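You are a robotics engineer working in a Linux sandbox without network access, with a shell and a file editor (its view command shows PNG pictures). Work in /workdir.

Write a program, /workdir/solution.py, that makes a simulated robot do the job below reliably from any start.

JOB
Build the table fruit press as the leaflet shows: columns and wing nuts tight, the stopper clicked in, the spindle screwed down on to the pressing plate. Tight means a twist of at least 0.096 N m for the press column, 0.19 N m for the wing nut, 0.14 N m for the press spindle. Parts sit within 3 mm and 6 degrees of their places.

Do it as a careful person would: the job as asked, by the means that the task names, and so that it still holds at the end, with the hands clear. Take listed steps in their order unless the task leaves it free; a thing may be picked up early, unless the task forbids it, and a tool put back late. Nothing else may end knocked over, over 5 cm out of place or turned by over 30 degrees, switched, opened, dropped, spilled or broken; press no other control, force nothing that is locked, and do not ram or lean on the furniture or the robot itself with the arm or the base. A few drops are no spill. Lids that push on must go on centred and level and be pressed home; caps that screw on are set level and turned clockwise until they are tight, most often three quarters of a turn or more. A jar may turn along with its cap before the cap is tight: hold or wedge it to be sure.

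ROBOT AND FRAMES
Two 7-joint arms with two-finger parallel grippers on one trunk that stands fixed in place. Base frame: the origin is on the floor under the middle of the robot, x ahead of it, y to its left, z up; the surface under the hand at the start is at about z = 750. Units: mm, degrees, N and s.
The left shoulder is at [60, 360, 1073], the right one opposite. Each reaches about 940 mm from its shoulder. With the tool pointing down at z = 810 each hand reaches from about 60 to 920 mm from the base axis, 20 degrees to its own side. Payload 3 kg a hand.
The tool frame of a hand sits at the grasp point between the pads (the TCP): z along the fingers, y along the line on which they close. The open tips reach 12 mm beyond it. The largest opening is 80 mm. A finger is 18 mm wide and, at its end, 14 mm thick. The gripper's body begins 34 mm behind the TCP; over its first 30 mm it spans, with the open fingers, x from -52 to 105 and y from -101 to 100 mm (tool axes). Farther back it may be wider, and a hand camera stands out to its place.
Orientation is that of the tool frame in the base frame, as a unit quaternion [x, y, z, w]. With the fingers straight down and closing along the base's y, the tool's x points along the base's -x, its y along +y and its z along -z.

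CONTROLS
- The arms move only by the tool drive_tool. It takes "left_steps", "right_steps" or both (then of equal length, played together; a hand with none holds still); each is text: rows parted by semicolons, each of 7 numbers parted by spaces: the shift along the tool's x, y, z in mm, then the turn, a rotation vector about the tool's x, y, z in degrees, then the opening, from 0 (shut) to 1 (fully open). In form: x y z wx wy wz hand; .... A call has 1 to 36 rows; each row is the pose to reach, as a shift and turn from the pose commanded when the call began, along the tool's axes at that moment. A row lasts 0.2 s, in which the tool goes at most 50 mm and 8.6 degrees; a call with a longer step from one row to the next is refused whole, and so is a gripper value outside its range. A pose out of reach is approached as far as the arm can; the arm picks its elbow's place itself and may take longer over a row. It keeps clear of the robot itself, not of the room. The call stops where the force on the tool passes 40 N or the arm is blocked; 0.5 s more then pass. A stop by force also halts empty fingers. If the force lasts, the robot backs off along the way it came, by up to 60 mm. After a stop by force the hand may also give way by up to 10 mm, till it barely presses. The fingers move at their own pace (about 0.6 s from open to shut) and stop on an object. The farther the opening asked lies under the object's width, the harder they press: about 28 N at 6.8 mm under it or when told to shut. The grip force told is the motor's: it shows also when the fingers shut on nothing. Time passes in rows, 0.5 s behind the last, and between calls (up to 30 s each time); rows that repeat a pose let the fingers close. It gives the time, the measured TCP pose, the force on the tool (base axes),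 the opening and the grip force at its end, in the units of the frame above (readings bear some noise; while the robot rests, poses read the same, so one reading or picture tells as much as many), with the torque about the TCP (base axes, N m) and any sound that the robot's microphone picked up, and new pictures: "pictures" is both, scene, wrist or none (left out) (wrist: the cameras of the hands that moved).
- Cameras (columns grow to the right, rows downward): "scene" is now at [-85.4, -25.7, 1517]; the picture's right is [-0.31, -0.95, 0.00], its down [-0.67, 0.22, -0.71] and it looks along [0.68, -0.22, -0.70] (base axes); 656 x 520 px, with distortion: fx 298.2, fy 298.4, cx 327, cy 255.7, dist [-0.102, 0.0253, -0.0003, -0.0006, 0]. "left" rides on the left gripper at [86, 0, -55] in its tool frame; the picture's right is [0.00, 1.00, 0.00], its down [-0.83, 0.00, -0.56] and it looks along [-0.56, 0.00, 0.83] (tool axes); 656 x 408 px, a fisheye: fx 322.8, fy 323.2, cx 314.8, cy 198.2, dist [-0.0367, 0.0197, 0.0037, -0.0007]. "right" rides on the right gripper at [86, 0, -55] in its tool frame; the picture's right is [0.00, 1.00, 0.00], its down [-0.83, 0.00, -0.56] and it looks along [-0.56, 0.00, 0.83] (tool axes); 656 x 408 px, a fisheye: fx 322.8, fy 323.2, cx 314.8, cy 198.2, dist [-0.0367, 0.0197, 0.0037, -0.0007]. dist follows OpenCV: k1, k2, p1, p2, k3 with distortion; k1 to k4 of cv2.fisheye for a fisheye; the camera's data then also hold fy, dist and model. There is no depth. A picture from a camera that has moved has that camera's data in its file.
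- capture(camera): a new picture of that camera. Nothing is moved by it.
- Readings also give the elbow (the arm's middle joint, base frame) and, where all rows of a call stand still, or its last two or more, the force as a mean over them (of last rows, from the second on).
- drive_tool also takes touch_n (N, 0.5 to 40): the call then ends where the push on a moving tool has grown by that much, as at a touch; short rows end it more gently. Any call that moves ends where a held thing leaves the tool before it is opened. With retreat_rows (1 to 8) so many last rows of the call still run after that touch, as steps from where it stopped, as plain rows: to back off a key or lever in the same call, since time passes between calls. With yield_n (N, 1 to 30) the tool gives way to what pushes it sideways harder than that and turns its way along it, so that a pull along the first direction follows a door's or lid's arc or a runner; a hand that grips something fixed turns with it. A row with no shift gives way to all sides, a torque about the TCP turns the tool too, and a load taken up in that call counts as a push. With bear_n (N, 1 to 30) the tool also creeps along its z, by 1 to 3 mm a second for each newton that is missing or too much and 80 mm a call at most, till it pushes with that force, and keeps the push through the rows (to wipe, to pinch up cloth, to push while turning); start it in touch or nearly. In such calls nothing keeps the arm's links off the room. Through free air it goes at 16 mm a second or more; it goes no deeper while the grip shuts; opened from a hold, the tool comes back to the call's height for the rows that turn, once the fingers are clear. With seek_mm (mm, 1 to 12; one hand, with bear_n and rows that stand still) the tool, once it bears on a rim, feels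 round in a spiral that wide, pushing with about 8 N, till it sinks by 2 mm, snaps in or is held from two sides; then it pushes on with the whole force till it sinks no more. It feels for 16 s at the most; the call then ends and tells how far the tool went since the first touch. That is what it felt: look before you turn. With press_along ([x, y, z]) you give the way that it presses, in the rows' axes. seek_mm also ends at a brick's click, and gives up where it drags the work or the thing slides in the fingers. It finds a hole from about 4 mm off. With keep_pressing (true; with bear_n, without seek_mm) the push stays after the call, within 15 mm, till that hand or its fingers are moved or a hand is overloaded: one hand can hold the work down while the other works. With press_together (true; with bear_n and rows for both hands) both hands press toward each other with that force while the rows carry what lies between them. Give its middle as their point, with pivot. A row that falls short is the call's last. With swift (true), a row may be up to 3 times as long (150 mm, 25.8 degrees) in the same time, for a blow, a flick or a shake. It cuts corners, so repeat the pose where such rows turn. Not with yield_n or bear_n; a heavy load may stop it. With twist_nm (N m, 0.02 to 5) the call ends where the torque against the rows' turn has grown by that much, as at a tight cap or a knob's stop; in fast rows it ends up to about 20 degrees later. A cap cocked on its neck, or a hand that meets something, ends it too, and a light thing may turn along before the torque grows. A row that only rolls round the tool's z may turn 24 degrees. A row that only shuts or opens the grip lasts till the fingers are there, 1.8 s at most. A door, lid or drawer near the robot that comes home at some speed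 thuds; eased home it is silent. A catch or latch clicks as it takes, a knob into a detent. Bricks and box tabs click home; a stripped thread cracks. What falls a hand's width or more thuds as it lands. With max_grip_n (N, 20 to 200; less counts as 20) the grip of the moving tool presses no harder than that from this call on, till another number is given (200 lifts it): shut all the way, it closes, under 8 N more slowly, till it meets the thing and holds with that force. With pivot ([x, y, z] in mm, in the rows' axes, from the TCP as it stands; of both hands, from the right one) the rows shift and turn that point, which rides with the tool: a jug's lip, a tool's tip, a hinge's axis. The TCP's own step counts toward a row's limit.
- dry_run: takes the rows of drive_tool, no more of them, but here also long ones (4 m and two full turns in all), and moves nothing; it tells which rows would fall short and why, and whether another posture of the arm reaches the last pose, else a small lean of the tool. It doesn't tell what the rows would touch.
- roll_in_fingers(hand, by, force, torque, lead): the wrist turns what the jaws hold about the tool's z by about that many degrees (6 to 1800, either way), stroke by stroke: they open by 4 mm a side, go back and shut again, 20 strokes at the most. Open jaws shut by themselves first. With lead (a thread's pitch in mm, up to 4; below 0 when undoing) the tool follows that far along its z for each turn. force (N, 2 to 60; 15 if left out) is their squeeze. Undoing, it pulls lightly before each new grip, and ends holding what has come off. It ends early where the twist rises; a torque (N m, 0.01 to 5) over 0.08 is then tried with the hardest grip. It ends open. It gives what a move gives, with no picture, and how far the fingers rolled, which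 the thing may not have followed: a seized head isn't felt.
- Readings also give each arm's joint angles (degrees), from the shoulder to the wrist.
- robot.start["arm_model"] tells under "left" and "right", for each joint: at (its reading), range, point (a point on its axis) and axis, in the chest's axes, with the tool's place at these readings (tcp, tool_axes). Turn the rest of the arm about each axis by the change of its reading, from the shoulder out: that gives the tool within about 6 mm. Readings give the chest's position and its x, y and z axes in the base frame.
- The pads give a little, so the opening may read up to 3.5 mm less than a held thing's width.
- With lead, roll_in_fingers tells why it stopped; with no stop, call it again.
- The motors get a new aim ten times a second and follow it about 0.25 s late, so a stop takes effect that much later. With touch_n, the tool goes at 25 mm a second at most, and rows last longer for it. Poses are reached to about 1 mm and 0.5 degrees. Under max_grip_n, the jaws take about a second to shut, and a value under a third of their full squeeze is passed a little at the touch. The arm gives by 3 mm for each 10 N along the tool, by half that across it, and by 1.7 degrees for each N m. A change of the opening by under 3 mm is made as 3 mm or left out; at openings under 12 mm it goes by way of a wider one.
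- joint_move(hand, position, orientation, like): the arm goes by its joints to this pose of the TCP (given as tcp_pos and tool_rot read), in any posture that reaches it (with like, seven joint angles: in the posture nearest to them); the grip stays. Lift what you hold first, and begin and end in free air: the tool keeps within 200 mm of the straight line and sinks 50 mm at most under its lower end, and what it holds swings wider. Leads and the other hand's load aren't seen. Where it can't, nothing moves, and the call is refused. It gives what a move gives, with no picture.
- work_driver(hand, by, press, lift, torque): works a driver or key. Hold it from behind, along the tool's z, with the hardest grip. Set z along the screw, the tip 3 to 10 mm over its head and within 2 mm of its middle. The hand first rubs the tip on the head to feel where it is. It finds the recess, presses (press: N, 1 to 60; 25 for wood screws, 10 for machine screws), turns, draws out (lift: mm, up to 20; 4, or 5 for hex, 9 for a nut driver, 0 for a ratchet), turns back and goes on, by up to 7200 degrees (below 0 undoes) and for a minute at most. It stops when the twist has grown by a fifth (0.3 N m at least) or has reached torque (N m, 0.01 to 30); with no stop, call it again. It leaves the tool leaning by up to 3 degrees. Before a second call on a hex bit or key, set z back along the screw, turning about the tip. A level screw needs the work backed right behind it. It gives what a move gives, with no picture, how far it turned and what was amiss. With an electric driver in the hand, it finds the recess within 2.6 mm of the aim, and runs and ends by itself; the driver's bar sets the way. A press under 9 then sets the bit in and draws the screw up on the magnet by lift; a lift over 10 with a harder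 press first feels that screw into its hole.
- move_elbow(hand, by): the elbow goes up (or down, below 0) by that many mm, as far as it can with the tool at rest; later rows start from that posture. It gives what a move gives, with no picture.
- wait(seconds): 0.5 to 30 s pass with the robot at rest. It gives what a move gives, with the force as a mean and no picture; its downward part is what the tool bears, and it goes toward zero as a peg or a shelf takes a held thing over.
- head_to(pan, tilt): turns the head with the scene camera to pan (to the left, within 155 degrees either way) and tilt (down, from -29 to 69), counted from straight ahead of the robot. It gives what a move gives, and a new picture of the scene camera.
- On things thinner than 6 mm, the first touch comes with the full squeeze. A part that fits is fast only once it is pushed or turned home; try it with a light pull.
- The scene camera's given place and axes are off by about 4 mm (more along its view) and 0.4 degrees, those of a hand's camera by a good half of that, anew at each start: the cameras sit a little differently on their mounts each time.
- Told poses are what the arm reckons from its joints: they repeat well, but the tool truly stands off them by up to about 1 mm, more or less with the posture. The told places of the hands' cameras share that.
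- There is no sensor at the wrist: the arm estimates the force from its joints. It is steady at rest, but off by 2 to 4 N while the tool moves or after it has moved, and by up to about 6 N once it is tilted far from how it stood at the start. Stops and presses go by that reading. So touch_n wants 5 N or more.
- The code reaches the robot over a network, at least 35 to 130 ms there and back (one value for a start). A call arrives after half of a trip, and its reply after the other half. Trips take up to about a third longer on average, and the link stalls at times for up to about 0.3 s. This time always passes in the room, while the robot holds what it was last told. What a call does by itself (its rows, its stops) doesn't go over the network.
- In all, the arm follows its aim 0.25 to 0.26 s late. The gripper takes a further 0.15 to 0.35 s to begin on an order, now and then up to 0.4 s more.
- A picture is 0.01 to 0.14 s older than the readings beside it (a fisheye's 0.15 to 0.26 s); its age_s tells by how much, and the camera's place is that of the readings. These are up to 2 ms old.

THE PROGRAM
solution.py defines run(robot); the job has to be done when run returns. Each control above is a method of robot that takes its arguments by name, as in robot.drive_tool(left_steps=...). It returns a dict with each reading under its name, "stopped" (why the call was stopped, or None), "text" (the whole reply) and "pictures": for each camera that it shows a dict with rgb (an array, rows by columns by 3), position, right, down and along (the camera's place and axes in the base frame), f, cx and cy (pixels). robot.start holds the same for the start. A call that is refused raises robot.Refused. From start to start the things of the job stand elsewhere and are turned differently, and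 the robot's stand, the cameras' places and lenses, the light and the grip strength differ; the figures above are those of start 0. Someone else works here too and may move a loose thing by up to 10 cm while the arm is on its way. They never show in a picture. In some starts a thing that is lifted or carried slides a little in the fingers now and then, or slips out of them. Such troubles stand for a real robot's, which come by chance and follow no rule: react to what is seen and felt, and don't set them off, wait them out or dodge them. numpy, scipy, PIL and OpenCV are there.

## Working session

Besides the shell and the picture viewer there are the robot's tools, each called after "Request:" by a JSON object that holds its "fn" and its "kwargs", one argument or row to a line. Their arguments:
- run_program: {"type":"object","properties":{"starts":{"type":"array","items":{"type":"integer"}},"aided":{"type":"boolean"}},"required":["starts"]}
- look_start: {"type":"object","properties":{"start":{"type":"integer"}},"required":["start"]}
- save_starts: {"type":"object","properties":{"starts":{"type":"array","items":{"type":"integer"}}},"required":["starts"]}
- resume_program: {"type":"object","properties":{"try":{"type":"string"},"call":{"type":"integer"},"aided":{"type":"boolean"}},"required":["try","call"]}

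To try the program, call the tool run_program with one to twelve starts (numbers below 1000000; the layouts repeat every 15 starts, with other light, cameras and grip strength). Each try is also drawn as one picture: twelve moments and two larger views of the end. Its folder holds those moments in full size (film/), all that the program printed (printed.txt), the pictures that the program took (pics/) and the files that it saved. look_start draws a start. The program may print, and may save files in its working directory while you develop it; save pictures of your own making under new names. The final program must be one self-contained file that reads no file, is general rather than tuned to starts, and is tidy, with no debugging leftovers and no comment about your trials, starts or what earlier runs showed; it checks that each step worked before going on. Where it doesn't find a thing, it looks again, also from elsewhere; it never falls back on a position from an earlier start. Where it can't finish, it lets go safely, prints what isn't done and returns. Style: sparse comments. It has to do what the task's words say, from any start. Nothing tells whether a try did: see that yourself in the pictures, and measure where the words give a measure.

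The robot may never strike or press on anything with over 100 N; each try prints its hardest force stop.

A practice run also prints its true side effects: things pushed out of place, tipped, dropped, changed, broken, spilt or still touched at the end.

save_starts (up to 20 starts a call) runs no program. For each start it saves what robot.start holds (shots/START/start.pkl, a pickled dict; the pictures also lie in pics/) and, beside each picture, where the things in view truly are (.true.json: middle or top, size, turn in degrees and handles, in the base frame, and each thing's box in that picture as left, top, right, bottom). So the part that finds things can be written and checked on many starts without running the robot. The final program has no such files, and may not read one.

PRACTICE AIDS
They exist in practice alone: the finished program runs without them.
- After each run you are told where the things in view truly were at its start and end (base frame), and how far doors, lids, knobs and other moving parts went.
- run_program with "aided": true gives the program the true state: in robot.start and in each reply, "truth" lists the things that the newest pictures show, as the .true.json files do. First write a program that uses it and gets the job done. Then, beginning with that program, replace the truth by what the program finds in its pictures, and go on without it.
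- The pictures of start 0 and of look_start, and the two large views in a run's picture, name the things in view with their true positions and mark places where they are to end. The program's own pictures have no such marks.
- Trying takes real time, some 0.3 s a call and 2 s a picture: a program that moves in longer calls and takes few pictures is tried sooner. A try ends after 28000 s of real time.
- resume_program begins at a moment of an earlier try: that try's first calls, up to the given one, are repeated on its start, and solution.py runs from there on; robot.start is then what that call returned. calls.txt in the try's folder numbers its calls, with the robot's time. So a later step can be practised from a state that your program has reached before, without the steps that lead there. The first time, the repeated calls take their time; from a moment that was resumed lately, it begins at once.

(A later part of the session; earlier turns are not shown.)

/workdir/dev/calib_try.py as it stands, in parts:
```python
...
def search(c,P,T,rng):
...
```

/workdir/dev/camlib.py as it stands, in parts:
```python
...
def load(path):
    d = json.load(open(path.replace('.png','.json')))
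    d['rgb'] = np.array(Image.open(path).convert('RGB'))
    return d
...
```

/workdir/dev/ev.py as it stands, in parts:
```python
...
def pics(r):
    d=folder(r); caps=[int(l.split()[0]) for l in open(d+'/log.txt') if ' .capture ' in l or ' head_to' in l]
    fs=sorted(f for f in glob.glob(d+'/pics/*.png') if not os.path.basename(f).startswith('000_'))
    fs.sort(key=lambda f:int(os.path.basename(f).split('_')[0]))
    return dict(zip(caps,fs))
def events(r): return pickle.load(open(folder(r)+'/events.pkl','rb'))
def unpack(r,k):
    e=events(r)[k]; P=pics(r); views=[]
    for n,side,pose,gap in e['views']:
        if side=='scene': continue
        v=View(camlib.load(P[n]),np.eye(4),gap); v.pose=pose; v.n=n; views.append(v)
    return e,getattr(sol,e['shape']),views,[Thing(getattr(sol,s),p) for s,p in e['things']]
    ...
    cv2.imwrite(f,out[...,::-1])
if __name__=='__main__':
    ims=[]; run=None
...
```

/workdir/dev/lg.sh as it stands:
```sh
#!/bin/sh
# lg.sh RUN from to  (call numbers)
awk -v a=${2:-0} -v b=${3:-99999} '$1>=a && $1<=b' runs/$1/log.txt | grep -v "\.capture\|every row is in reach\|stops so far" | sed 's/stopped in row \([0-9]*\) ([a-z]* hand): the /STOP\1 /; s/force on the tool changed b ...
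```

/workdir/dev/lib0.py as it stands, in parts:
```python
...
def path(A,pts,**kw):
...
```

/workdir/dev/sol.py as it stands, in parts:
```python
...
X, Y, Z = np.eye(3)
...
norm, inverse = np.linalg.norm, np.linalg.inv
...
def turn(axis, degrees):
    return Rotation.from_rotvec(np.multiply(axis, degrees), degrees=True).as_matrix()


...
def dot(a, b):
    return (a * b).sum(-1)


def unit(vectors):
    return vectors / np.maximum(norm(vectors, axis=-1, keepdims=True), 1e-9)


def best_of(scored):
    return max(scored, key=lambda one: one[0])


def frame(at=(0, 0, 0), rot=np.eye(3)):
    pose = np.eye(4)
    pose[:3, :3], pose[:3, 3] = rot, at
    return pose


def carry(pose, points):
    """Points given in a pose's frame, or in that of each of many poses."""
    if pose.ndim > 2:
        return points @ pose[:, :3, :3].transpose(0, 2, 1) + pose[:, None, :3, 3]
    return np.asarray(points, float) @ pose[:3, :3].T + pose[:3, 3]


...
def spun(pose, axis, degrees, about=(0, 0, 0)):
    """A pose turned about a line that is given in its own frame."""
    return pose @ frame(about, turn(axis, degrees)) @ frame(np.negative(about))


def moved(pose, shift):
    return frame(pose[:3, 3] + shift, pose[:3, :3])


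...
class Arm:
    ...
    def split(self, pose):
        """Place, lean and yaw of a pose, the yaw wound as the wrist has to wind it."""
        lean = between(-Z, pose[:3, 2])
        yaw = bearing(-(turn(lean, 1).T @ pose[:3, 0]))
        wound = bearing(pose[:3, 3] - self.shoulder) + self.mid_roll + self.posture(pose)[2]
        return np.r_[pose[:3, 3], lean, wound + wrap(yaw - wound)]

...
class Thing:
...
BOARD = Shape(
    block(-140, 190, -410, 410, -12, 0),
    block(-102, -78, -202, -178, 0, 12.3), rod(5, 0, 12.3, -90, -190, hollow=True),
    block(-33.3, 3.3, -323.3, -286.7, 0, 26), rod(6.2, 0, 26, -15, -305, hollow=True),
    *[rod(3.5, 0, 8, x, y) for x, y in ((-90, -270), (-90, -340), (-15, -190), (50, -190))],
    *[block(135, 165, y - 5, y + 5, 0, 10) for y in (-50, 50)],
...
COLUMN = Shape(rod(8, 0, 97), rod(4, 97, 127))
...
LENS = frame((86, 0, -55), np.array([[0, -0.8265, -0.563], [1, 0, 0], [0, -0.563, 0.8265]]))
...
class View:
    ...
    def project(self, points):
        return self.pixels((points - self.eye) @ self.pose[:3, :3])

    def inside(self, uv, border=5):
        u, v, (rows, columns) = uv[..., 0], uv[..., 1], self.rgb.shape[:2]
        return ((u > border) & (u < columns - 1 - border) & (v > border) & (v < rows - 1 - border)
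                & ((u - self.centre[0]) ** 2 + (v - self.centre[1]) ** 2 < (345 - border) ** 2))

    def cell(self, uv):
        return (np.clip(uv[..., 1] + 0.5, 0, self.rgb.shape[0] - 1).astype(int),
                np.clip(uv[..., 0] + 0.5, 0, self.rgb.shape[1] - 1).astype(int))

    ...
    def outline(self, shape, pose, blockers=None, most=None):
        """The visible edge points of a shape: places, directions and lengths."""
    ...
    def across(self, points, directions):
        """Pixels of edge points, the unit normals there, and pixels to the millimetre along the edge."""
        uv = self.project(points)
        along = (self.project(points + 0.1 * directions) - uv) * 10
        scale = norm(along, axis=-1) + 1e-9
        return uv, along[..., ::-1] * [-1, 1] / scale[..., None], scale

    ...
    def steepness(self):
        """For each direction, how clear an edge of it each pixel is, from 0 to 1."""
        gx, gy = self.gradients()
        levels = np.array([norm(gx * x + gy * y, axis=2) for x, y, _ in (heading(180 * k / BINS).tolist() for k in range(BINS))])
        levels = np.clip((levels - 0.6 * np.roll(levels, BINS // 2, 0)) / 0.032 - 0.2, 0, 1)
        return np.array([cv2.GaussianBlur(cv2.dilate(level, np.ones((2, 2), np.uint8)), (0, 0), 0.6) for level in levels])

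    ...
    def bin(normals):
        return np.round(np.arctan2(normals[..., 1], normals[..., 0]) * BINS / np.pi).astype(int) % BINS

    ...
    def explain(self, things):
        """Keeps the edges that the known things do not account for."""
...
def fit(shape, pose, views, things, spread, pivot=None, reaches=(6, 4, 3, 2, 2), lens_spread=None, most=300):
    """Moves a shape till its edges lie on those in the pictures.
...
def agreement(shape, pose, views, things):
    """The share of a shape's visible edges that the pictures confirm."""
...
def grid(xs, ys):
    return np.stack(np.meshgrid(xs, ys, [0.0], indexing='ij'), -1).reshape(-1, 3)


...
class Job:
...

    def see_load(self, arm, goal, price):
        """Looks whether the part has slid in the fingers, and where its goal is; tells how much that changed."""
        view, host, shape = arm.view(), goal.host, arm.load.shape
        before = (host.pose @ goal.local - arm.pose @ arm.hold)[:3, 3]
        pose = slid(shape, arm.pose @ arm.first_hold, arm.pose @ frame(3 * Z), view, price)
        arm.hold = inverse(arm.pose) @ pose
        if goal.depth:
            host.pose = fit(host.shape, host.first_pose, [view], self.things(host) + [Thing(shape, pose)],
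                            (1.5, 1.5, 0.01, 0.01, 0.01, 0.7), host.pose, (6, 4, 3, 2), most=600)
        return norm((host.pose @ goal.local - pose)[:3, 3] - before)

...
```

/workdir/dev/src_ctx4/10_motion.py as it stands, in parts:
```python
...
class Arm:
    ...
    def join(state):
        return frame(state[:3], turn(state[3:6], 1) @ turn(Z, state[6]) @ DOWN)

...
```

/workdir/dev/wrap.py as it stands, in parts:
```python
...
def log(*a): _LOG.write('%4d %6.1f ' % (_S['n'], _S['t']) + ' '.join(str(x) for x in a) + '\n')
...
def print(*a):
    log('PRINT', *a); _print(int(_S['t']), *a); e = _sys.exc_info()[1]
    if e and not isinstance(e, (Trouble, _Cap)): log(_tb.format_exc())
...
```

```bash
cd /workdir; cat > dev/t55.py <<'EOF'
"""in-stand pick events: board registration first"""
import sys
sys.path.insert(0,'/workdir/dev')
from ev import *
import ev
out=[]
for d in sorted(glob.glob('/workdir/runs/'+sys.argv[1])):
    run=os.path.basename(d)
    if not os.path.exists(d+'/events.pkl'): continue
    E=events(run); P=pics(run); ev.events=lambda r:E; ev.pics=lambda r:P
    for k,e in enumerate(E):
        if e['tag']!='fit:pick' or len(e['views'])!=1: continue
        try: e,shape,views,things=ev.unpack(run,k)
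        except Exception as x: continue
        v=views[0]; p0=e['p0']
        board=[t for t in things if t.shape is BOARD][0]; rest=[t for t in things if t is not board]
        b=fit(BOARD,board.pose,[v],rest+[Thing(shape,p0)],(2,2,.01,.01,.01,.3),frame(p0[:3,3]),(9,7,5,3,2),most=600)
        q0=b@inverse(board.pose)@p0
        q1=fit(shape,q0,[v],things,(1.5,1.5,0.01,1.5,1.5,2),frame(q0[:3,3]),(6,4,3,2))
        v.explain(things)
        top=np.array([0,0,shape.points[:,2].max()*.8])
        a0,a1=agreement(shape,e['p1'],[v],things),agreement(shape,q1,[v],things)
        ch=carry(q1,top)-carry(e['p1'],top)
        out.append((e['shape'],norm(ch),a0,a1,norm((q0-p0)[:3,3]),norm(carry(q1,top)-carry(q0,top)),norm(carry(e['p1'],top)-carry(p0,top))))
        if norm(ch)>1.0: print(run,k,e['shape'],e['views'][0][1][0],'board',(q0-p0)[:2,3],'change',ch[:2],'rest',(carry(q1,top)-carry(q0,top))[:2],'%.2f -> %.2f'%(a0,a1),flush=True)
    ev.events=events; ev.pics=pics
for s in set(o[0] for o in out):
    a=np.array([o[1:] for o in out if o[0]==s]); print(s,len(a),'change,a0,a1,board,rest,oldrest mean',a.mean(0).round(2).tolist(),'max',a.max(0).round(1).tolist())
EOF
(python3 dev/t55.py '026*' > /tmp/a.txt 2>&1 & python3 dev/t55.py '030*' > /tmp/b.txt 2>&1; wait); cat /tmp/a.txt /tmp/b.txt
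```

```text
026_start300 26 COLUMN r board [0.27 0.69] change [0.76 1.32] rest [1.14 1.25] 0.37 -> 0.46
026_start300 123 SPINDLE r board [-0.61 -2.3 ] change [-2.43 -1.43] rest [ 0.48 -0.06] 0.54 -> 0.35
026_start301 23 COLUMN r board [-0.29  0.37] change [1.15 1.27] rest [1.7  0.74] 0.34 -> 0.45
026_start301 123 SPINDLE r board [-0.47 -1.78] change [-1.58 -1.75] rest [-0.35  0.45] 0.25 -> 0.12
026_start302 25 COLUMN r board [0.6  0.15] change [0.73 1.29] rest [1.07 1.52] 0.43 -> 0.52
026_start302 78 SLAT r board [ 0.6  -1.83] change [ 0.06 -2.65] rest [-0.2  -0.08] 0.34 -> 0.29
026_start302 130 SPINDLE r board [-0.48  0.32] change [-1.35 -0.38] rest [ 0.77 -0.14] 0.53 -> 0.40
026_start304 129 SPINDLE r board [ 1.12 -2.07] change [ 3.83 -2.19] rest [ 1.67 -0.42] 0.05 -> 0.19
026_start305 26 COLUMN r board [-0.84  1.28] change [-1.42  1.53] rest [-0.    0.59] 0.31 -> 0.23
026_start307 131 SPINDLE r board [ 1.64 -2.5 ] change [ 2.61 -1.74] rest [0.55 0.53] 0.00 -> 0.08
026_start309 17 COLUMN r board [0.45 1.41] change [1.13 1.31] rest [1.07 0.77] 0.22 -> 0.31
026_start309 21 COLUMN r board [0.35 1.51] change [1.04 1.04] rest [1.01 0.2 ] 0.26 -> 0.31
026_start309 116 SPINDLE r board [ 0.69 -0.21] change [ 1.48 -0.46] rest [ 1.34 -1.  ] 0.31 -> 0.47
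026_start311 28 COLUMN r board [-1.27  0.83] change [0.69 1.21] rest [1.16 1.3 ] 0.39 -> 0.52
026_start311 102 BAR r board [-1.53  1.83] change [0.05 1.54] rest [0.92 0.66] 0.31 -> 0.41
026_start312 26 COLUMN r board [-0.33  1.14] change [0.52 1.12] rest [1.27 0.87] 0.41 -> 0.46
026_start312 103 BAR r board [-0.45  2.45] change [-0.69  0.81] rest [0.03 0.29] 0.39 -> 0.41
026_start312 124 SPINDLE r board [-0.26 -2.23] change [-1.73 -0.78] rest [ 0.4  -0.28] 0.47 -> 0.37
026_start313 24 COLUMN r board [-0.8   1.76] change [0.73 1.2 ] rest [1.34 1.12] 0.42 -> 0.49
026_start314 26 COLUMN r board [-0.25  0.09] change [-1.61 -1.76] rest [ 0.12 -0.87] 0.37 -> 0.29
026_start314 34 SLAT l board [2.08 0.01] change [ 1.7  -0.03] rest [-0.42  0.19] 0.21 -> 0.09
SLAT 111 change,a0,a1,board,rest,oldrest mean [0.15, 0.38, 0.38, 0.75, 0.91, 0.97] max [2.6, 0.6, 0.6, 2.4, 2.3, 2.4]
SPINDLE 9 change,a0,a1,board,rest,oldrest mean [2.0, 0.33, 0.31, 1.7, 0.83, 1.32] max [4.4, 0.5, 0.5, 3.0, 1.7, 2.5]
COLUMN 24 change,a0,a1,board,rest,oldrest mean [0.74, 0.38, 0.4, 0.94, 1.5, 1.31] max [2.4, 0.5, 0.5, 1.9, 2.2, 2.1]
BAR 11 change,a0,a1,board,rest,oldrest mean [0.47, 0.48, 0.49, 1.48, 0.79, 1.17] max [1.5, 0.8, 0.8, 2.5, 1.2, 1.9]
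030_start400 20 COLUMN r board [2.09 1.01] change [2.17 1.81] rest [1.34 0.25] 0.21 -> 0.28
030_start400 24 COLUMN r board [1.17 0.89] change [1.54 2.76] rest [1.16 1.27] 0.33 -> 0.42
030_start400 125 SPINDLE r board [ 0.75 -2.88] change [-2.4 -2.6] rest [-0.41 -0.14] 0.47 -> 0.25
030_start401 36 COLUMN r board [-0.23 -0.9 ] change [-0.46 -1.12] rest [ 0.2  -0.08] 0.42 -> 0.38
030_start401 111 BAR r board [-1.02 -1.59] change [-1.21 -0.04] rest [0.01 1.55] 0.35 -> 0.32
030_start402 97 BAR r board [-0.83  2.31] change [-1.02  0.81] rest [0.09 0.34] 0.41 -> 0.42
030_start403 23 COLUMN r board [1.53 2.57] change [1.87 1.63] rest [ 0.62 -0.23] 0.32 -> 0.34
030_start403 27 COLUMN r board [1.03 3.14] change [1.94 3.61] rest [1.8  1.04] 0.37 -> 0.47
030_start403 81 SLAT r board [0.74 2.27] change [0.11 4.3 ] rest [0.27 1.23] 0.28 -> 0.34
030_start404 13 COLUMN r board [0.73 0.95] change [1.34 1.42] rest [1.04 0.31] 0.29 -> 0.37
030_start404 68 SLAT r board [ 0.21 -1.23] change [ 0.09 -2.86] rest [ 0.2  -0.21] 0.41 -> 0.41
030_start404 134 SPINDLE r board [1.8  0.09] change [3.53 0.16] rest [ 1.6  -0.38] 0.25 -> 0.36
030_start405 90 COLUMN r board [-0.26 -0.82] change [-1.16 -1.16] rest [-0.13  0.02] 0.35 -> 0.29
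030_start406 101 BAR r board [-1.49  1.12] change [-0.97  0.69] rest [0.17 0.29] 0.40 -> 0.41
030_start407 23 COLUMN r board [-1.09  1.78] change [1.34 1.5 ] rest [1.49 0.74] 0.41 -> 0.48
030_start407 27 COLUMN r board [-1.26  1.75] change [-0.03  2.49] rest [1.41 0.74] 0.22 -> 0.43
030_start407 123 SPINDLE r board [0.45 0.42] change [0.78 0.85] rest [ 0.66 -0.01] 0.34 -> 0.39
030_start408 22 COLUMN r board [-0.15  2.21] change [0.14 2.76] rest [0.75 0.75] 0.14 -> 0.45
030_start408 26 COLUMN r board [-0.68  1.44] change [-0.58  2.04] rest [-0.07  0.68] 0.13 -> 0.42
030_start408 76 SLAT r board [-0.4   1.65] change [-0.09  2.73] rest [-0.15  1.21] 0.43 -> 0.50
030_start408 82 SLAT r board [-0.39  2.19] change [-0.01  2.92] rest [-0.08  0.52] 0.33 -> 0.46
030_start408 150 BAR r board [-1.58  3.32] change [-0.97  2.82] rest [0.72 0.24] 0.28 -> 0.49
030_start409 24 COLUMN r board [0.39 0.95] change [0.71 0.85] rest [1.24 0.09] 0.22 -> 0.25
030_start411 101 BAR r board [-1.83  1.54] change [-1.13  0.85] rest [0.16 0.48] 0.39 -> 0.37
030_start425 28 COLUMN r board [-1.63 -0.1 ] change [-2.6   0.23] rest [0.14 0.73] 0.34 -> 0.13
030_start425 106 BAR r board [-1.71  0.94] change [-1.01  2.48] rest [0.83 1.42] 0.32 -> 0.31
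030_start425 133 SPINDLE r board [-0.24 -0.44] change [-1.1  -0.32] rest [ 0.7  -0.09] 0.52 -> 0.39
BAR 10 change,a0,a1,board,rest,oldrest mean [1.09, 0.42, 0.44, 2.08, 0.81, 1.25] max [3.0, 0.8, 0.8, 3.7, 1.6, 2.7]
SPINDLE 10 change,a0,a1,board,rest,oldrest mean [1.13, 0.43, 0.42, 1.33, 1.07, 1.29] max [3.5, 0.5, 0.5, 3.0, 2.0, 2.8]
SLAT 113 change,a0,a1,board,rest,oldrest mean [0.21, 0.38, 0.38, 0.75, 0.7, 0.93] max [4.3, 0.6, 0.6, 3.1, 1.9, 2.9]
COLUMN 25 change,a0,a1,board,rest,oldrest mean [1.25, 0.33, 0.37, 1.54, 1.19, 0.88] max [4.1, 0.5, 0.5, 3.3, 2.1, 1.8]
```

```bash
cd /workdir; cat > dev/t56.py <<'EOF'
"""see_load events: margins of the hypothesis families, one view and two"""
import sys
sys.path.insert(0,'/workdir/dev')
from ev import *
import ev
def fam(shape,pose,pads,views,things,far=20):
    view=views[-1]
    steep=np.min([v.steepness() for v in views],0); side=unit(np.cross(pads[:3,1],Z)); down=np.cross(pads[:3,1],side)
    blockers=view.blockers(things,carry(pose,shape.middle),shape.radius+15); res={}
    def put(k,s,w):
        if s>res.get(k,(-9,))[0]: res[k]=(s,w)
    for angle in np.arange(-30,31,1.5):
        steps=grid(np.arange(-6,6.1,.5),np.arange(-1.5,far+.1,.5)) if angle==0 else grid(np.arange(-1.5,1.6,.5),np.arange(-1.5,13.1,.5))
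        swung=spun(pads,Y,angle)@inverse(pads)@pose
        points,directions,lengths=view.outline(shape,swung,blockers,400)
        uv,normals,scale=view.across(points,directions)
        telling=np.hypot(*[dot(view.project(points+way)-uv,normals) for way in (side,down)])
        weights=lengths*scale*np.minimum(telling/1.2,1)**2
        uv=view.project(points+(steps@np.array([side,down,Z]))[:,None])
        sc=((steep[(view.bin(normals),*view.cell(uv))]-0.3)*view.inside(uv))@weights/(weights.sum()+30)
        a,b=abs(steps[:,0])>1.6,steps[:,1]>2
        for k,m in ((('swing',a|~a),) if abs(angle)>2 else (('null',~a&~b),('sink',~a&b),('side',a&~b))):
            if m.any():
                i=np.where(m,sc,-9).argmax(); put(k,sc[i],(angle,steps[i,0]*np.sign(side@pads[:3,0]),steps[i,1]))
    return res
if __name__=='__main__':
  out=[]
  for d in sorted(glob.glob('/workdir/runs/'+sys.argv[1])):
    run=os.path.basename(d)
    if not os.path.exists(d+'/events.pkl'): continue
    E=events(run); P=pics(run); ev.events=lambda r:E; ev.pics=lambda r:P
    prev=None; n=0; pick=None
    for k,e in enumerate(E):
        if e['tag']=='fit:pick': prev=None; n=0; pick=k; things=[Thing(getattr(sol,s),p) for s,p in e['things']]
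        if e['tag']!='see_load' or pick is None: continue
        n+=1
        if n>3: continue
        try: e,shape,views,_=ev.unpack(run,k)
        except Exception as x: continue
        v=views[0]; L=[x for x in E[k::-1] if x['tag']=='see_load'][0]
        tool=v.told@inverse(LENS); pads=tool@frame(3*Z)
        r1=fam(shape,e['p0'],pads,[v],things,38 if v.gap<10 and shape is COLUMN else 20)
        r2=fam(shape,e['p0'],pads,[prev,v],things,38 if v.gap<10 and shape is COLUMN else 20) if prev is not None and (norm(prev.eye-v.eye)>10) else None
        out.append((run,k,pick,e['shape'],r1,r2)); prev=v
    ev.events=events; ev.pics=pics
  pickle.dump(out,open('/tmp/t56_%s.pkl'%sys.argv[1][:3],'wb'))
EOF
time (python3 dev/t56.py '026*' > /tmp/a.txt 2>&1 & python3 dev/t56.py '030*' > /tmp/b.txt 2>&1; wait); cat /tmp/a.txt /tmp/b.txt | tail; cat > /tmp/rep.py <<'EOF'
import pickle,numpy as np
out=sum([pickle.load(open('/tmp/t56_%s.pkl'%r,'rb')) for r in ('026','030')],[])
print(len(out),sum(o[5] is not None for o in out))
f=lambda r:'' if r is None else 'null %.2f '%r['null'][0]+' '.join('%s %+.2f(%g,%g,%g)'%(k,r[k][0]-r['null'][0],*r[k][1]) for k in ('sink','side','swing') if r[k][0]-r['null'][0]>0.03)
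for run,k,pick,s,r1,r2 in out:
    if any(r is not None and max(r['sink'][0],r['side'][0],r['swing'][0]-0.04)-r['null'][0]>0.06 for r in (r1,r2)): print(run[-3:],pick,k,s,f(r1),'||',f(r2))
EOF
python3 /tmp/rep.py
```

```text
726 219
305 93 94 PLATE null 0.56 side +0.10(0,-3,-0.5) || 
305 93 96 PLATE null 0.56 side +0.09(0,-3.5,0) || null 0.54 side +0.10(0,-3,-0.5)
305 99 100 BAR null 0.46 side +0.09(0,-5,-0.5) || 
307 15 16 STOPPER null 0.43 swing +0.12(-22.5,1,8) || 
307 123 124 SPINDLE null 0.45 side +0.09(0,-2.5,-1.5) swing +0.05(3,-1.5,-1.5) || 
309 69 72 SLAT null 0.41 sink +0.09(1.5,-1.5,4) side +0.08(0,5,1.5) swing +0.09(3,1.5,3) || null 0.37 sink +0.04(0,-1,3)
313 13 16 STOPPER null 0.47 side +0.06(0,-4.5,1) || null 0.39 side +0.07(0,-4.5,1) swing +0.04(-4.5,-1.5,0.5)
313 52 53 SLAT null 0.45 sink +0.06(0,-0,8) swing +0.05(7.5,1.5,6.5) || 
313 52 55 SLAT null 0.22 sink +0.26(1.5,-1,8) swing +0.27(30,1.5,13) || null 0.18 sink +0.30(1.5,-1.5,8) swing +0.27(3,-1.5,8)
313 52 57 SLAT null 0.22 sink +0.26(-1.5,-1,6) side +0.06(0,5.5,0.5) swing +0.26(7.5,-1.5,5) || null 0.15 sink +0.31(0,-1,6) side +0.05(0,5.5,0.5) swing +0.30(30,0.5,12.5)
400 20 21 COLUMN null 0.37 side +0.10(0,-4,-1) swing +0.08(19.5,-1,-1) || 
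400 24 25 COLUMN null 0.32 side +0.09(0,-4.5,-1) swing +0.13(7.5,-1.5,-1.5) || 
400 117 118 SPINDLE null 0.32 side +0.07(0,-5,1) || 
403 23 24 COLUMN null 0.27 side +0.11(0,-6,0) swing +0.17(15,-1.5,-1.5) || 
403 27 28 COLUMN null 0.30 side +0.13(0,-4,-1.5) swing +0.15(16.5,-1.5,0) || 
403 81 82 SLAT null 0.17 side +0.30(0,-4,-1.5) swing +0.19(12,-1.5,0) || 
403 81 84 SLAT null 0.03 sink +0.09(1.5,1,7) side +0.33(0,-6,-1.5) swing +0.38(24,1.5,2) || null -0.03 sink +0.11(1.5,-0.5,6.5) side +0.32(0,-6,-1.5) swing +0.29(24,-1.5,2.5)
403 81 86 SLAT null 0.22 swing +0.18(12,-1.5,-0.5) || null 0.12 swing +0.13(12,-1.5,-0.5)
404 17 18 STOPPER null 0.40 side +0.05(0,-2,-1.5) swing +0.13(-30,1,6.5) || 
404 134 135 SPINDLE null 0.19 sink +0.08(-1.5,1.5,10) side +0.38(0,-5,-1.5) swing +0.14(13.5,1.5,0.5) || 
404 134 137 SPINDLE null 0.19 sink +0.10(-1.5,-1,12) side +0.37(0,-5,-1.5) swing +0.19(10.5,-1,2.5) || 
404 134 139 SPINDLE null 0.19 sink +0.13(-1.5,-1,11.5) side +0.33(0,-6,-1.5) swing +0.15(10.5,-1,2) || 
405 23 24 COLUMN null 0.35 sink +0.09(0,1,22) swing +0.04(19.5,1.5,-0.5) || 
405 23 26 COLUMN null 0.36 sink +0.12(0,0.5,22.5) swing +0.07(9,-1.5,-1.5) || 
405 23 28 COLUMN null 0.28 sink +0.15(0,1.5,21.5) swing +0.18(19.5,-1.5,-1) || 
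407 123 124 SPINDLE null 0.19 sink +0.09(0,0.5,11) side +0.29(0,-4,-1.5) swing +0.13(28.5,-1.5,1) || 
408 26 27 COLUMN null 0.35 side +0.06(0,-3.5,-1.5) swing +0.08(16.5,-1.5,-1) || 
408 39 40 SLAT null 0.41 sink +0.11(0,-1,6) side +0.05(0,3.5,2) swing +0.11(6,-0,5) || 
408 39 42 SLAT null 0.44 sink +0.09(0,-1.5,6) side +0.03(0,3.5,2) swing +0.09(7.5,-1.5,6) || 
408 39 44 SLAT null 0.45 sink +0.08(0,-1.5,6) swing +0.08(7.5,-1,6) || 
408 76 77 SLAT null 0.34 side +0.17(0,-3,-1.5) swing +0.08(30,-0,5.5) || 
408 76 79 SLAT null 0.25 side +0.22(0,-3.5,-1) swing +0.11(30,1,4.5) || null 0.25 side +0.23(0,-3.5,-1) swing +0.08(3,-1.5,-1.5)
408 82 83 SLAT null 0.27 side +0.24(0,-3.5,1) swing +0.20(7.5,-1.5,-1.5) || 
408 82 85 SLAT null 0.42 side +0.09(0,-2.5,-1) swing +0.06(7.5,-1.5,-1.5) || null 0.36 side +0.15(0,-3,0) swing +0.11(7.5,-1.5,-1.5)
408 82 87 SLAT null 0.27 side +0.24(0,-3,0.5) swing +0.22(9,-1.5,-1.5) || null 0.27 side +0.23(0,-3,0.5) swing +0.16(7.5,-1.5,-1.5)
409 28 29 COLUMN null 0.35 side +0.06(0,-3.5,-1.5) swing +0.05(30,1.5,-0.5) || 
409 129 130 SPINDLE null 0.33 side +0.09(0,-3,-1.5) || 
425 93 94 HOOP null 0.50 sink +0.04(-1.5,-1.5,2.5) swing +0.17(-4.5,-1,0) || 
425 106 107 BAR null 0.47 side +0.07(0,-4.5,2) swing +0.04(3,-0.5,2) || 
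real	1m23.542s
user	2m35.255s
sys	0m4.798s
```

```bash
cd /workdir; cat > dev/t57.py <<'EOF'
"""in-stand picks: methods against the offset seen in the fingers"""
import sys
sys.path.insert(0,'/workdir/dev')
from ev import *
import ev
def truth(shape,pose,view):
    tool=view.told@inverse(LENS); side=unit(np.cross(tool[:3,1],Z)); side*=np.sign(side@tool[:3,0])
    steep=view.steepness(); s=np.arange(-8,8.1,.25)
    points,directions,lengths=view.outline(shape,pose,view.blockers([],carry(pose,shape.middle),shape.radius+15),400)
    uv,normals,scale=view.across(points,directions)
    telling=np.hypot(*[dot(view.project(points+way)-uv,normals) for way in (side,Z)])
    w=lengths*scale*np.minimum(telling/1.2,1)**2
    uv=view.project(points+np.outer(s,side)[:,None])
    sc=((steep[(view.bin(normals),*view.cell(uv))]-0.3)*view.inside(uv))@w/(w.sum()+30)
    return s[sc.argmax()],sc.max()
SP=(1.5,1.5,0.01,1.5,1.5,2)
def ms(shape,p,v,things,r=2.5,price=0.0):
    c=[]
    for sh in grid(*[[-r,0,r]]*2):
        q=fit(shape,moved(p,sh),[v],things,SP,frame(p[:3,3]),(4,3,2))
        c.append((agreement(shape,q,[v],things)-price*norm(sh),q))
    return best_of(c)[1]
def lean(shape,p,v,things,a=2,price=0.0):
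    c=[]
    for r in grid(*[[-a,0,a]]*2):
        q=fit(shape,frame(p[:3,3],turn(r,1)@p[:3,:3]),[v],things,SP,frame(p[:3,3]),(4,3,2))
        c.append((agreement(shape,q,[v],things)-price*norm(r),q))
    return best_of(c)[1]
out=[]
for d in sorted(glob.glob('/workdir/runs/'+sys.argv[1])):
    run=os.path.basename(d)
    if not os.path.exists(d+'/events.pkl'): continue
    E=events(run); P=pics(run); ev.events=lambda r:E; ev.pics=lambda r:P
    for k,e in enumerate(E[:-1]):
        if e['tag']!='fit:pick' or len(e['views'])!=1 or E[k+1]['tag']!='see_load': continue
        try: e,shape,views,things=ev.unpack(run,k); e2,_,v2,_=ev.unpack(run,k+1)
        except Exception as x: continue
        v=views[0]; p0=e['p0']; v.explain(things)
        t,ts=truth(shape,e2['p0'],v2[0]); x=unit((v.told@inverse(LENS))[:3,0]*[1,1,0])
        board=[t for t in things if t.shape is BOARD][0]; rest=[t for t in things if t is not board]
        b=fit(BOARD,board.pose,[v],rest+[Thing(shape,p0)],(2,2,.01,.01,.01,.3),frame(p0[:3,3]),(9,7,5,3,2),most=600)
        q0=b@inverse(board.pose)@p0
        M=dict(old=e['p1'],model=p0,board=q0,bfit=fit(shape,q0,[v],things,SP,frame(q0[:3,3]),(6,4,3,2)),
               wide=fit(shape,p0,[v],things,SP,frame(p0[:3,3]),(14,10,7,4,3,2)),bwide=fit(shape,q0,[v],things,SP,frame(q0[:3,3]),(14,10,7,4,3,2)),
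               ms=ms(shape,p0,v,things),bms=ms(shape,q0,v,things),blean=lean(shape,q0,v,things),ms4=ms(shape,p0,v,things,3.5))
        top=np.array([0,0,shape.points[:,2].max()*.85])
        out.append((run,k,e['shape'],t,ts,{m:(carry(q,top)-carry(e['p1'],top))@x-t for m,q in M.items()}))
    ev.events=events; ev.pics=pics
pickle.dump(out,open('/tmp/t57_%s.pkl'%sys.argv[1][:3],'wb'))
EOF
time (python3 dev/t57.py '026*' > /tmp/a.txt 2>&1 & python3 dev/t57.py '030*' > /tmp/b.txt 2>&1; wait); cat /tmp/a.txt /tmp/b.txt | tail; cat > /tmp/rep.py <<'EOF'
import pickle,numpy as np
out=sum([pickle.load(open('/tmp/t57_%s.pkl'%r,'rb')) for r in ('026','030')],[])
for s in ('SLAT','COLUMN','SPINDLE','BAR'):
    o=[x for x in out if x[2]==s and x[0][-3:]+str(x[1]) not in ('40523','31352','40839')]; print(s,len(o))
    for m in o[0][5]:
        a=np.array([x[5][m] for x in o]); print('  %6s mean %.2f rms %.2f max %.1f n>2: %d'%(m,a.mean(),np.sqrt((a**2).mean()),abs(a).max(),(abs(a)>2).sum()))
EOF
python3 /tmp/rep.py
```

```text
SLAT 218
     old mean 1.09 rms 1.76 max 8.0 n>2: 39
   model mean 1.83 rms 2.42 max 6.9 n>2: 92
   board mean 1.76 rms 2.28 max 6.9 n>2: 93
    bfit mean 1.05 rms 1.70 max 8.1 n>2: 44
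    wide mean 0.99 rms 1.61 max 8.0 n>2: 41
   bwide mean 0.98 rms 1.60 max 8.1 n>2: 40
      ms mean 0.95 rms 1.73 max 8.3 n>2: 44
     bms mean 0.91 rms 1.67 max 8.6 n>2: 41
   blean mean 1.02 rms 1.78 max 8.1 n>2: 41
     ms4 mean 0.93 rms 1.76 max 8.6 n>2: 44
COLUMN 46
     old mean 3.09 rms 3.66 max 7.5 n>2: 28
   model mean 3.99 rms 4.36 max 8.1 n>2: 41
   board mean 3.67 rms 3.89 max 7.0 n>2: 39
    bfit mean 2.50 rms 2.94 max 6.7 n>2: 29
    wide mean 1.87 rms 2.43 max 7.5 n>2: 21
   bwide mean 1.77 rms 2.17 max 5.2 n>2: 20
      ms mean 1.61 rms 2.14 max 3.8 n>2: 23
     bms mean 1.85 rms 2.37 max 6.7 n>2: 23
   blean mean 1.29 rms 2.13 max 6.7 n>2: 15
     ms4 mean 1.89 rms 2.51 max 7.5 n>2: 22
SPINDLE 15
     old mean 2.87 rms 3.24 max 6.5 n>2: 10
   model mean 3.61 rms 3.85 max 6.4 n>2: 14
   board mean 3.92 rms 4.08 max 5.2 n>2: 14
    bfit mean 3.16 rms 3.39 max 5.1 n>2: 12
    wide mean 2.13 rms 2.30 max 3.1 n>2: 9
   bwide mean 2.16 rms 2.32 max 3.0 n>2: 10
      ms mean 2.07 rms 2.34 max 4.1 n>2: 8
     bms mean 1.84 rms 2.03 max 3.0 n>2: 7
   blean mean 2.21 rms 2.40 max 3.2 n>2: 9
     ms4 mean 1.80 rms 2.21 max 4.3 n>2: 7
BAR 21
     old mean 1.42 rms 2.22 max 5.5 n>2: 9
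   model mean 2.41 rms 3.13 max 6.3 n>2: 15
   board mean 1.12 rms 2.05 max 3.9 n>2: 8
    bfit mean 0.84 rms 1.94 max 5.3 n>2: 3
    wide mean 1.25 rms 2.02 max 5.5 n>2: 8
   bwide mean 1.15 rms 1.88 max 4.9 n>2: 7
      ms mean 1.00 rms 1.96 max 5.5 n>2: 5
     bms mean 1.00 rms 1.88 max 5.6 n>2: 5
   blean mean 1.07 rms 1.79 max 5.0 n>2: 4
     ms4 mean 0.90 rms 1.94 max 5.5 n>2: 5
real	1m22.706s
user	2m40.096s
sys	0m2.388s
```

```bash
cd /workdir; cat > dev/t58.py <<'EOF'
"""insertions: tries, seeks and where the tool ended against the first aim, in tool axes"""
import glob,re,sys,numpy as np,collections
res=collections.defaultdict(list)
for d in sorted(sum([glob.glob('/workdir/runs/%s*'%r) for r in sys.argv[1:]],[])):
    cur=None; name=None
    for l in open(d+'/log.txt'):
        m=re.search(r'> pick (\w+)',l)
        if m: name=m.group(1)
        m=re.search(r'LEG .* -> (\w+)',l)
        if m: dest=m.group(1)
        if '> enter' in l: cur=dict(al=None,n=0,seek=0,last=None)
        m=re.search(r' \.([rl]) (\S+) n\d+ \[([^\]]*)\] L(\d+) Y(-?\d+) g\S+ F \[([^\]]*)\]',l)
        if m and cur is not None:
            p=np.array(m.group(3).split(),float)
            if 'align' in m.group(2) and cur['n']==0: cur['al']=p
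            if 'feel' in m.group(2): cur['n']+=1
            if 'bear' in m.group(2): cur['seek']+=1
            cur['last']=p; cur['Y']=float(m.group(5)); cur['F']=np.array(m.group(6).split(),float); cur['L']=int(m.group(4)); cur['s']=m.group(1)
        m=re.search(r'< enter (\w+) left (\S+)',l)
        if m and cur:
            if cur['al'] is not None and dest=='seat' and 'start405' not in d:
                a=np.radians(cur['Y']); x=-np.array([np.cos(a),np.sin(a)]); y=np.array([-np.sin(a),np.cos(a)])
                e=(cur['last']-cur['al'])[:2]
                res[name].append((m.group(1)=='True',cur['n'],cur['seek'],e@x,e@y,float(m.group(2)),cur['F'][:2]@x))
            cur=None
for k,v in res.items():
    a=np.array(v,float); ok=a[a[:,0]>0]
    print(k,len(a),'fail',int((a[:,0]==0).sum()),'feels',np.bincount(ok[:,1].astype(int)),'seeks',np.bincount(ok[:,2].astype(int)),'dx %.2f+-%.2f dy %.2f+-%.2f left %.2f+-%.2f max %.1f Fx %.1f'%(ok[:,3].mean(),ok[:,3].std(),ok[:,4].mean(),ok[:,4].std(),ok[:,5].mean(),ok[:,5].std(),ok[:,5].max(),ok[:,6].mean()))
EOF
python3 dev/t58.py 026 030; n=$(grep "PRINT" runs/030_start401/log.txt | head -1 | awk '{print $1}'); W=170 sh dev/lg.sh 030_start401 $((n-45)) $((n+14)) | grep -v "fit:see_load\|travel/go.*g7[0-9]\|look/travel\|wind_back\|screw/fingers" | tail -42
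```

```text
stopper 25 fail 3 feels [ 0  0 10  3  1  3  1  2  0  0  0  0  0  1  1] seeks [22] dx 0.21+-0.79 dy -0.12+-0.92 left -0.13+-0.97 max 2.2 Fx 0.6
column 44 fail 0 feels [ 0 43  1] seeks [43  1] dx -0.13+-0.78 dy 0.05+-0.55 left -0.13+-0.50 max 1.6 Fx -0.9
slat 226 fail 6 feels [  0 193  11  13   0   2   0   0   0   0   0   1] seeks [220] dx -0.10+-0.56 dy 0.01+-0.48 left 0.15+-0.96 max 7.0 Fx -0.2
hoop 20 fail 0 feels [ 0 17  3] seeks [20] dx -0.08+-0.41 dy 0.12+-0.50 left 0.75+-0.87 max 3.2 Fx -0.1
plate 20 fail 0 feels [ 0 20] seeks [20] dx -0.32+-0.29 dy -0.31+-0.33 left -0.28+-0.83 max 1.2 Fx 0.1
bar 20 fail 0 feels [ 0 13  7] seeks [17  3] dx -0.04+-0.68 dy -0.14+-0.39 left 1.76+-3.00 max 14.2 Fx -0.2
nut 39 fail 0 feels [ 0 39] seeks [27 12] dx -0.07+-0.70 dy 0.19+-0.76 left -0.16+-0.38 max 0.6 Fx -0.0
spindle 19 fail 0 feels [ 0 15  4] seeks [17  2] dx -0.61+-1.14 dy -0.25+-0.78 left 0.95+-1.34 max 3.0 Fx -1.8
 186 286.9 .r lower_round/feel n6 [615.7 -299.6 858.3] L0 Y45 g29.4 F [0 1 -1] T-0.08 q [65, 40, -60, 122, 49, 47, -71] 
 187 288.3 .r pick/shut n2 [615.8 -299.6 858.3] L0 Y45 g15.3 F [1 0 -0] T-0.05 q [65, 40, -60, 121, 49, 47, -71] 
 188 289.2 .r transfer/pick n2 [615.5 -299.7 882 ] L0 Y45 g15.3 F [0 1 -2] T-0.31 q [67, 38, -63, 122, 46, 49, -69] 
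 188 289.2 > put
 190 291.9 .r travel/go n10 [631.8 -216.2 917.3] L0 Y60 g15.3 F [0 1 -1] T-0.11 q [71, 36, -62, 115, 40, 53, -72] 
 191 291.9 EV30 see_load COLUMN 0.09 [631.1 -216.5 820.4] t0.3 y60 d[0 0 0] r[0 0 0] 
 191 291.9 > enter
 192 292.8 .r enter/align n1 [630.6 -214.4 910.6] L0 Y60 g15.3 F [0 0 -1] T0.06 q [71, 36, -61, 116, 41, 51, -72] 
 193 294.3 .r enter/feel n5 [630.1 -214.1 898.5] L0 Y60 g15.3 F [1 0 -0] T0.06 q [71, 38, -60, 116, 43, 51, -74] STOP5 touch
 193 294.3 < enter True left 0.4
 193 294.3 > screw column
 194 296.1 .r screw/stroke n6 [630 -214.5 898.1] L0 Y-75 g15.3 F [0 -1 -0] T0.07 q [80, 56, -75, 114, 62, 65, 52] 
 197 303.3 .r screw/stroke n15 [630.1 -214.3 897.7] L0 Y89 g15.3 F [2 0 -0] T-0.05 q [67, 34, -55, 116, 38, 49, -99] STOP9 twist
 198 304.5 .r screw/stroke n3 [630.2 -214.4 897.6] L0 Y82 g15.3 F [2 1 -1] T-0.06 q [67, 35, -56, 116, 39, 49, -93] 
 200 309.2 .r screw/stroke n14 [630.1 -214.4 896.9] L0 Y-69 g15.3 F [1 -1 -1] T-0.06 q [79, 54, -74, 114, 61, 64, 45] 
 201 310.3 .r screw/stroke n3 [630.2 -214.4 896.9] L0 Y-75 g15.3 F [2 1 -1] T-0.30 q [79, 55, -74, 114, 62, 64, 52] 
 204 317.4 .r screw/stroke n21 [629.9 -214 896.8] L0 Y121 g15.3 F [0 2 -1] T-0.06 q [62, 31, -50, 117, 33, 47, -128] STOP10 twist
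 205 318.6 .r screw/stroke n3 [630 -214 896.7] L0 Y114 g15.3 F [1 1 -0] T-0.33 q [63, 31, -51, 117, 34, 47, -122] 
 207 323.1 .r screw/stroke n16 [630.3 -213.9 896.6] L0 Y63 g15.3 F [2 0 -0] T0.05 q [69, 37, -59, 116, 42, 51, -76] STOP8 twist
 208 324.3 .r screw/stroke n3 [630.4 -214 896.5] L0 Y56 g15.3 F [1 1 -1] T-0.05 q [70, 38, -60, 116, 43, 51, -70] 
 210 327.0 .r screw/back_off n4 [630.4 -214.3 931.6] L0 Y56 g25.2 F [1 1 -2] T-0.24 q [72, 34, -63, 115, 39, 54, -68] 
 210 327.0 > confirm column
 211 327.0 EV32 inspect COLUMN 0.36 [629.8 -215.4 800.3] t0.6 y56 d[-0.3 -0.1 1.2] r[0.6 -0.1 0.1] 
 212 328.6 .r go/unwind n4 [630.4 -215 1079.9] L1 Y56 g25.2 F [0 0 -0] T-0.19 q [84, 24, -79, 107, 26, 69, -60] 
 213 331.8 .r go/unwind n1 [723.4 -360.2 1080.9] L0 Y0 g25.2 F [-1 1 -0] T-0.14 q [0, 20, 0, 89, 0, 70, 0] 
 219 338.6 EV33 inspect COLUMN 0.30 [630.2 -215.2 799.4] t0.2 y56 d[0.1 0.1 0.3] r[-0.2 0 -0.6] 
 219 338.6 < confirm False 
 219 338.6 PRINT column: it does not sit right
 220 339.8 .r free_hand/fingers n2 [622.1 -210.3 947.6] L0 Y-30 g79.9 F [2 0 -1] T-0.09 q [17, 14, -3, 119, 0, 46, 44] 
 221 341.2 .r free_hand/back_off n4 [621.7 -210.5 983.1] L0 Y-30 g79.9 F [1 1 -1] T-0.12 q [17, 11, -3, 117, 0, 51, 44] 
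 221 341.2 > advance column
 221 341.2 > confirm column
 222 341.2 EV34 inspect COLUMN 0.23 [630 -215.4 799.2] t0.2 y56 d[-0.1 -0.3 -0.2] r[0.1 -0.1 -0.1] 
 222 341.2 < confirm True 
 222 341.2 > screw_on column
 224 343.0 .r travel/go n5 [629.6 -215.4 918.5] L0 Y-34 g24.6 F [0 0 -0] T0.03 q [17, 18, -3, 118, 1, 43, 47] 
 225 344.5 .r screw_on/feel n5 [630.4 -215.5 897 ] L0 Y-34 g24.6 F [1 1 0] T-0.12 q [17, 20, -3, 118, 1, 40, 47] 
 225 344.5 > screw column
 226 346.3 .r screw/stroke n5 [630.2 -215.4 897 ] L0 Y-76 g15.3 F [0 1 1] T-0.16 q [23, 20, -9, 118, 4, 41, 86] 
 229 356.4 .r screw/stroke n21 [629.9 -214.7 895.4] L0 Y-69 g15.3 F [1 3 -1] T-0.17 q [23, 20, -9, 118, 5, 40, 79] 
 230 357.5 .r screw/stroke n3 [629.9 -214.7 895.4] L0 Y-76 g15.3 F [1 2 -0] T-0.04 q [24, 20, -10, 118, 5, 40, 86] 
 233 367.4 .r screw/stroke n21 [630.5 -215.1 895.2] L0 Y-32 g15.3 F [1 2 1] T-0.05 q [17, 20, -2, 118, 1, 40, 45] STOP20 twist
```

```bash
cd /workdir; cat > dev/t59.py <<'EOF'
"""turns till tight, from the wrist's yaw in the logs"""
import glob,re,sys,numpy as np,collections
res=collections.defaultdict(list)
for d in sorted(sum([glob.glob('/workdir/runs/%s*'%r) for r in sys.argv[1:]],[])):
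    on=None; q=None
    for l in open(d+'/log.txt'):
        m=re.search(r'> screw (\w+)',l)
        if m: on=dict(name=m.group(1),t=0,stops=[],T=[],q3=0)
        m=re.search(r' \.([rl]) (\S+) n(\d+) \[([^\]]*)\] L(\d+) Y(-?\d+) g\S+ F \[([^\]]*)\] T(\S+) q \[([^\]]*)\](.*)',l)
        if not m: continue
        Y=float(m.group(6)); qq=np.array(m.group(9).split(','),float)
        if on and 'stroke' in m.group(2):
            dy=(py-Y)%360; dq=qq[6]-q[6]
            dy=dy+360*round((dq-dy)/360); on['t']+=dy; on['q3']=max(on['q3'],abs(qq[2])); last=float(m.group(8))
            if 'torque' in m.group(10): on['stops'].append(int(on['t']))
        if on and 'screw/fingers' in m.group(2) and 'last' in dir(): on['T'].append(round(last-float(m.group(8)),2))
        if on and 'back_off' in m.group(2): res[on['name']].append((d[-3:],int(on['t']),on['stops'],on['T'][-3:],int(on['q3']))); on=None
        py=Y; q=qq
for k,v in res.items():
    print(k,sorted(x[1] for x in v))
    med=np.median([x[1] for x in v])
    for x in v:
        if abs(x[1]-med)>200 or (x[2] and x[2][0]<x[1]-60): print('   ',x)
    print('  last twists',sorted(x[3][-1] for x in v if x[3]))
EOF
python3 dev/t59.py 026 030
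```

```text
column [27, 543, 578, 1077, 1083, 1084, 1086, 1088, 1089, 1090, 1090, 1091, 1092, 1092, 1093, 1094, 1096, 1102, 1104, 1105, 1108, 1108, 1108, 1110, 1121, 1122, 1122, 1124, 1125, 1126, 1134, 1136, 1152, 1162, 1166, 1183, 1186, 1208, 1212, 1223, 1231, 1257, 1258, 1272, 1501, 1515, 1515]
    ('300', 1092, [263, 421, 1068, 1085], [0.01, 0.11, 0.18], 20)
    ('300', 1166, [1073, 1159], [-0.06, 0.07, 0.17], 16)
    ('301', 1104, [646, 1084, 1097], [-0.02, 0.13, 0.16], 10)
    ('301', 1231, [1072, 1225], [-0.02, 0.02, 0.18], 39)
    ('302', 1084, [415, 1078], [-0.02, 0.09, 0.21], 42)
    ('304', 1212, [1087], [-0.02, 0.17, 0.15], 55)
    ('304', 1515, [1147, 1508], [0.1, 0.11, 0.16], 45)
    ('307', 27, [7, 20], [0.22, 0.16], 7)
    ('309', 1122, [525, 1086, 1115], [0.13, 0.16, 0.19], 50)
    ('309', 1152, [1091, 1146], [-0.01, 0.17, 0.18], 58)
    ('312', 1501, [1221, 1494], [0.17, -0.03, 0.15], 25)
    ('401', 543, [240, 478, 536], [-0.02, -0.01, 0.03], 75)
    ('401', 578, [539, 571], [-0.02, 0.18, 0.16], 10)
    ('401', 1126, [737, 883, 1119], [-0.03, 0.06, 0.08], 28)
    ('402', 1257, [321, 1222, 1250], [-0.03, 0.21, 0.17], 39)
    ('406', 1110, [993, 1103], [0.02, -0.02, 0.24], 37)
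    ('408', 1077, [698, 1054, 1071], [0.0, 0.05, 0.11], 26)
    ('408', 1515, [1508], [-0.02, 0.1, 0.16], 25)
    ('409', 1105, [782, 1089, 1099], [-0.02, 0.18, 0.2], 42)
    ('425', 1223, [10, 1176], [0.07, 0.12, 0.17], 35)
    ('425', 1186, [1084, 1179], [0.01, 0.15, 0.02], 44)
  last twists [0.0, 0.02, 0.03, 0.08, 0.11, 0.11, 0.12, 0.13, 0.14, 0.15, 0.15, 0.15, 0.16, 0.16, 0.16, 0.16, 0.16, 0.16, 0.16, 0.16, 0.17, 0.17, 0.17, 0.17, 0.17, 0.18, 0.18, 0.18, 0.18, 0.18, 0.19, 0.19, 0.2, 0.2, 0.2, 0.21, 0.21, 0.21, 0.22, 0.23, 0.24, 0.26, 0.28, 0.28, 0.29, 0.31, 0.4]
nut [52, 2165, 2203, 2205, 2207, 2208, 2208, 2209, 2211, 2211, 2212, 2212, 2212, 2212, 2212, 2212, 2213, 2213, 2213, 2216, 2216, 2217, 2217, 2217, 2217, 2217, 2217, 2219, 2220, 2221, 2222, 2222, 2223, 2224, 2225, 2226, 2226, 2230, 2232, 2236]
    ('307', 52, [46], [0.67], 29)
  last twists [0.2, 0.25, 0.28, 0.4, 0.44, 0.44, 0.44, 0.45, 0.46, 0.46, 0.47, 0.49, 0.5, 0.5, 0.51, 0.52, 0.53, 0.54, 0.54, 0.54, 0.55, 0.55, 0.56, 0.57, 0.57, 0.58, 0.59, 0.6, 0.6, 0.61, 0.62, 0.63, 0.64, 0.66, 0.66, 0.67, 0.69, 0.73, 0.91, 0.92]
spindle [1453, 1464, 1464, 1469, 1469, 1471, 1471, 1471, 1471, 1472, 1472, 1473, 1474, 1475, 1476, 1477, 1478, 1561, 1562]
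  last twists [0.33, 0.38, 0.4, 0.41, 0.42, 0.49, 0.53, 0.6, 0.63, 0.64, 0.68, 0.68, 0.71, 0.95, 1.28, 1.44, 1.5, 1.55, 1.57]
```

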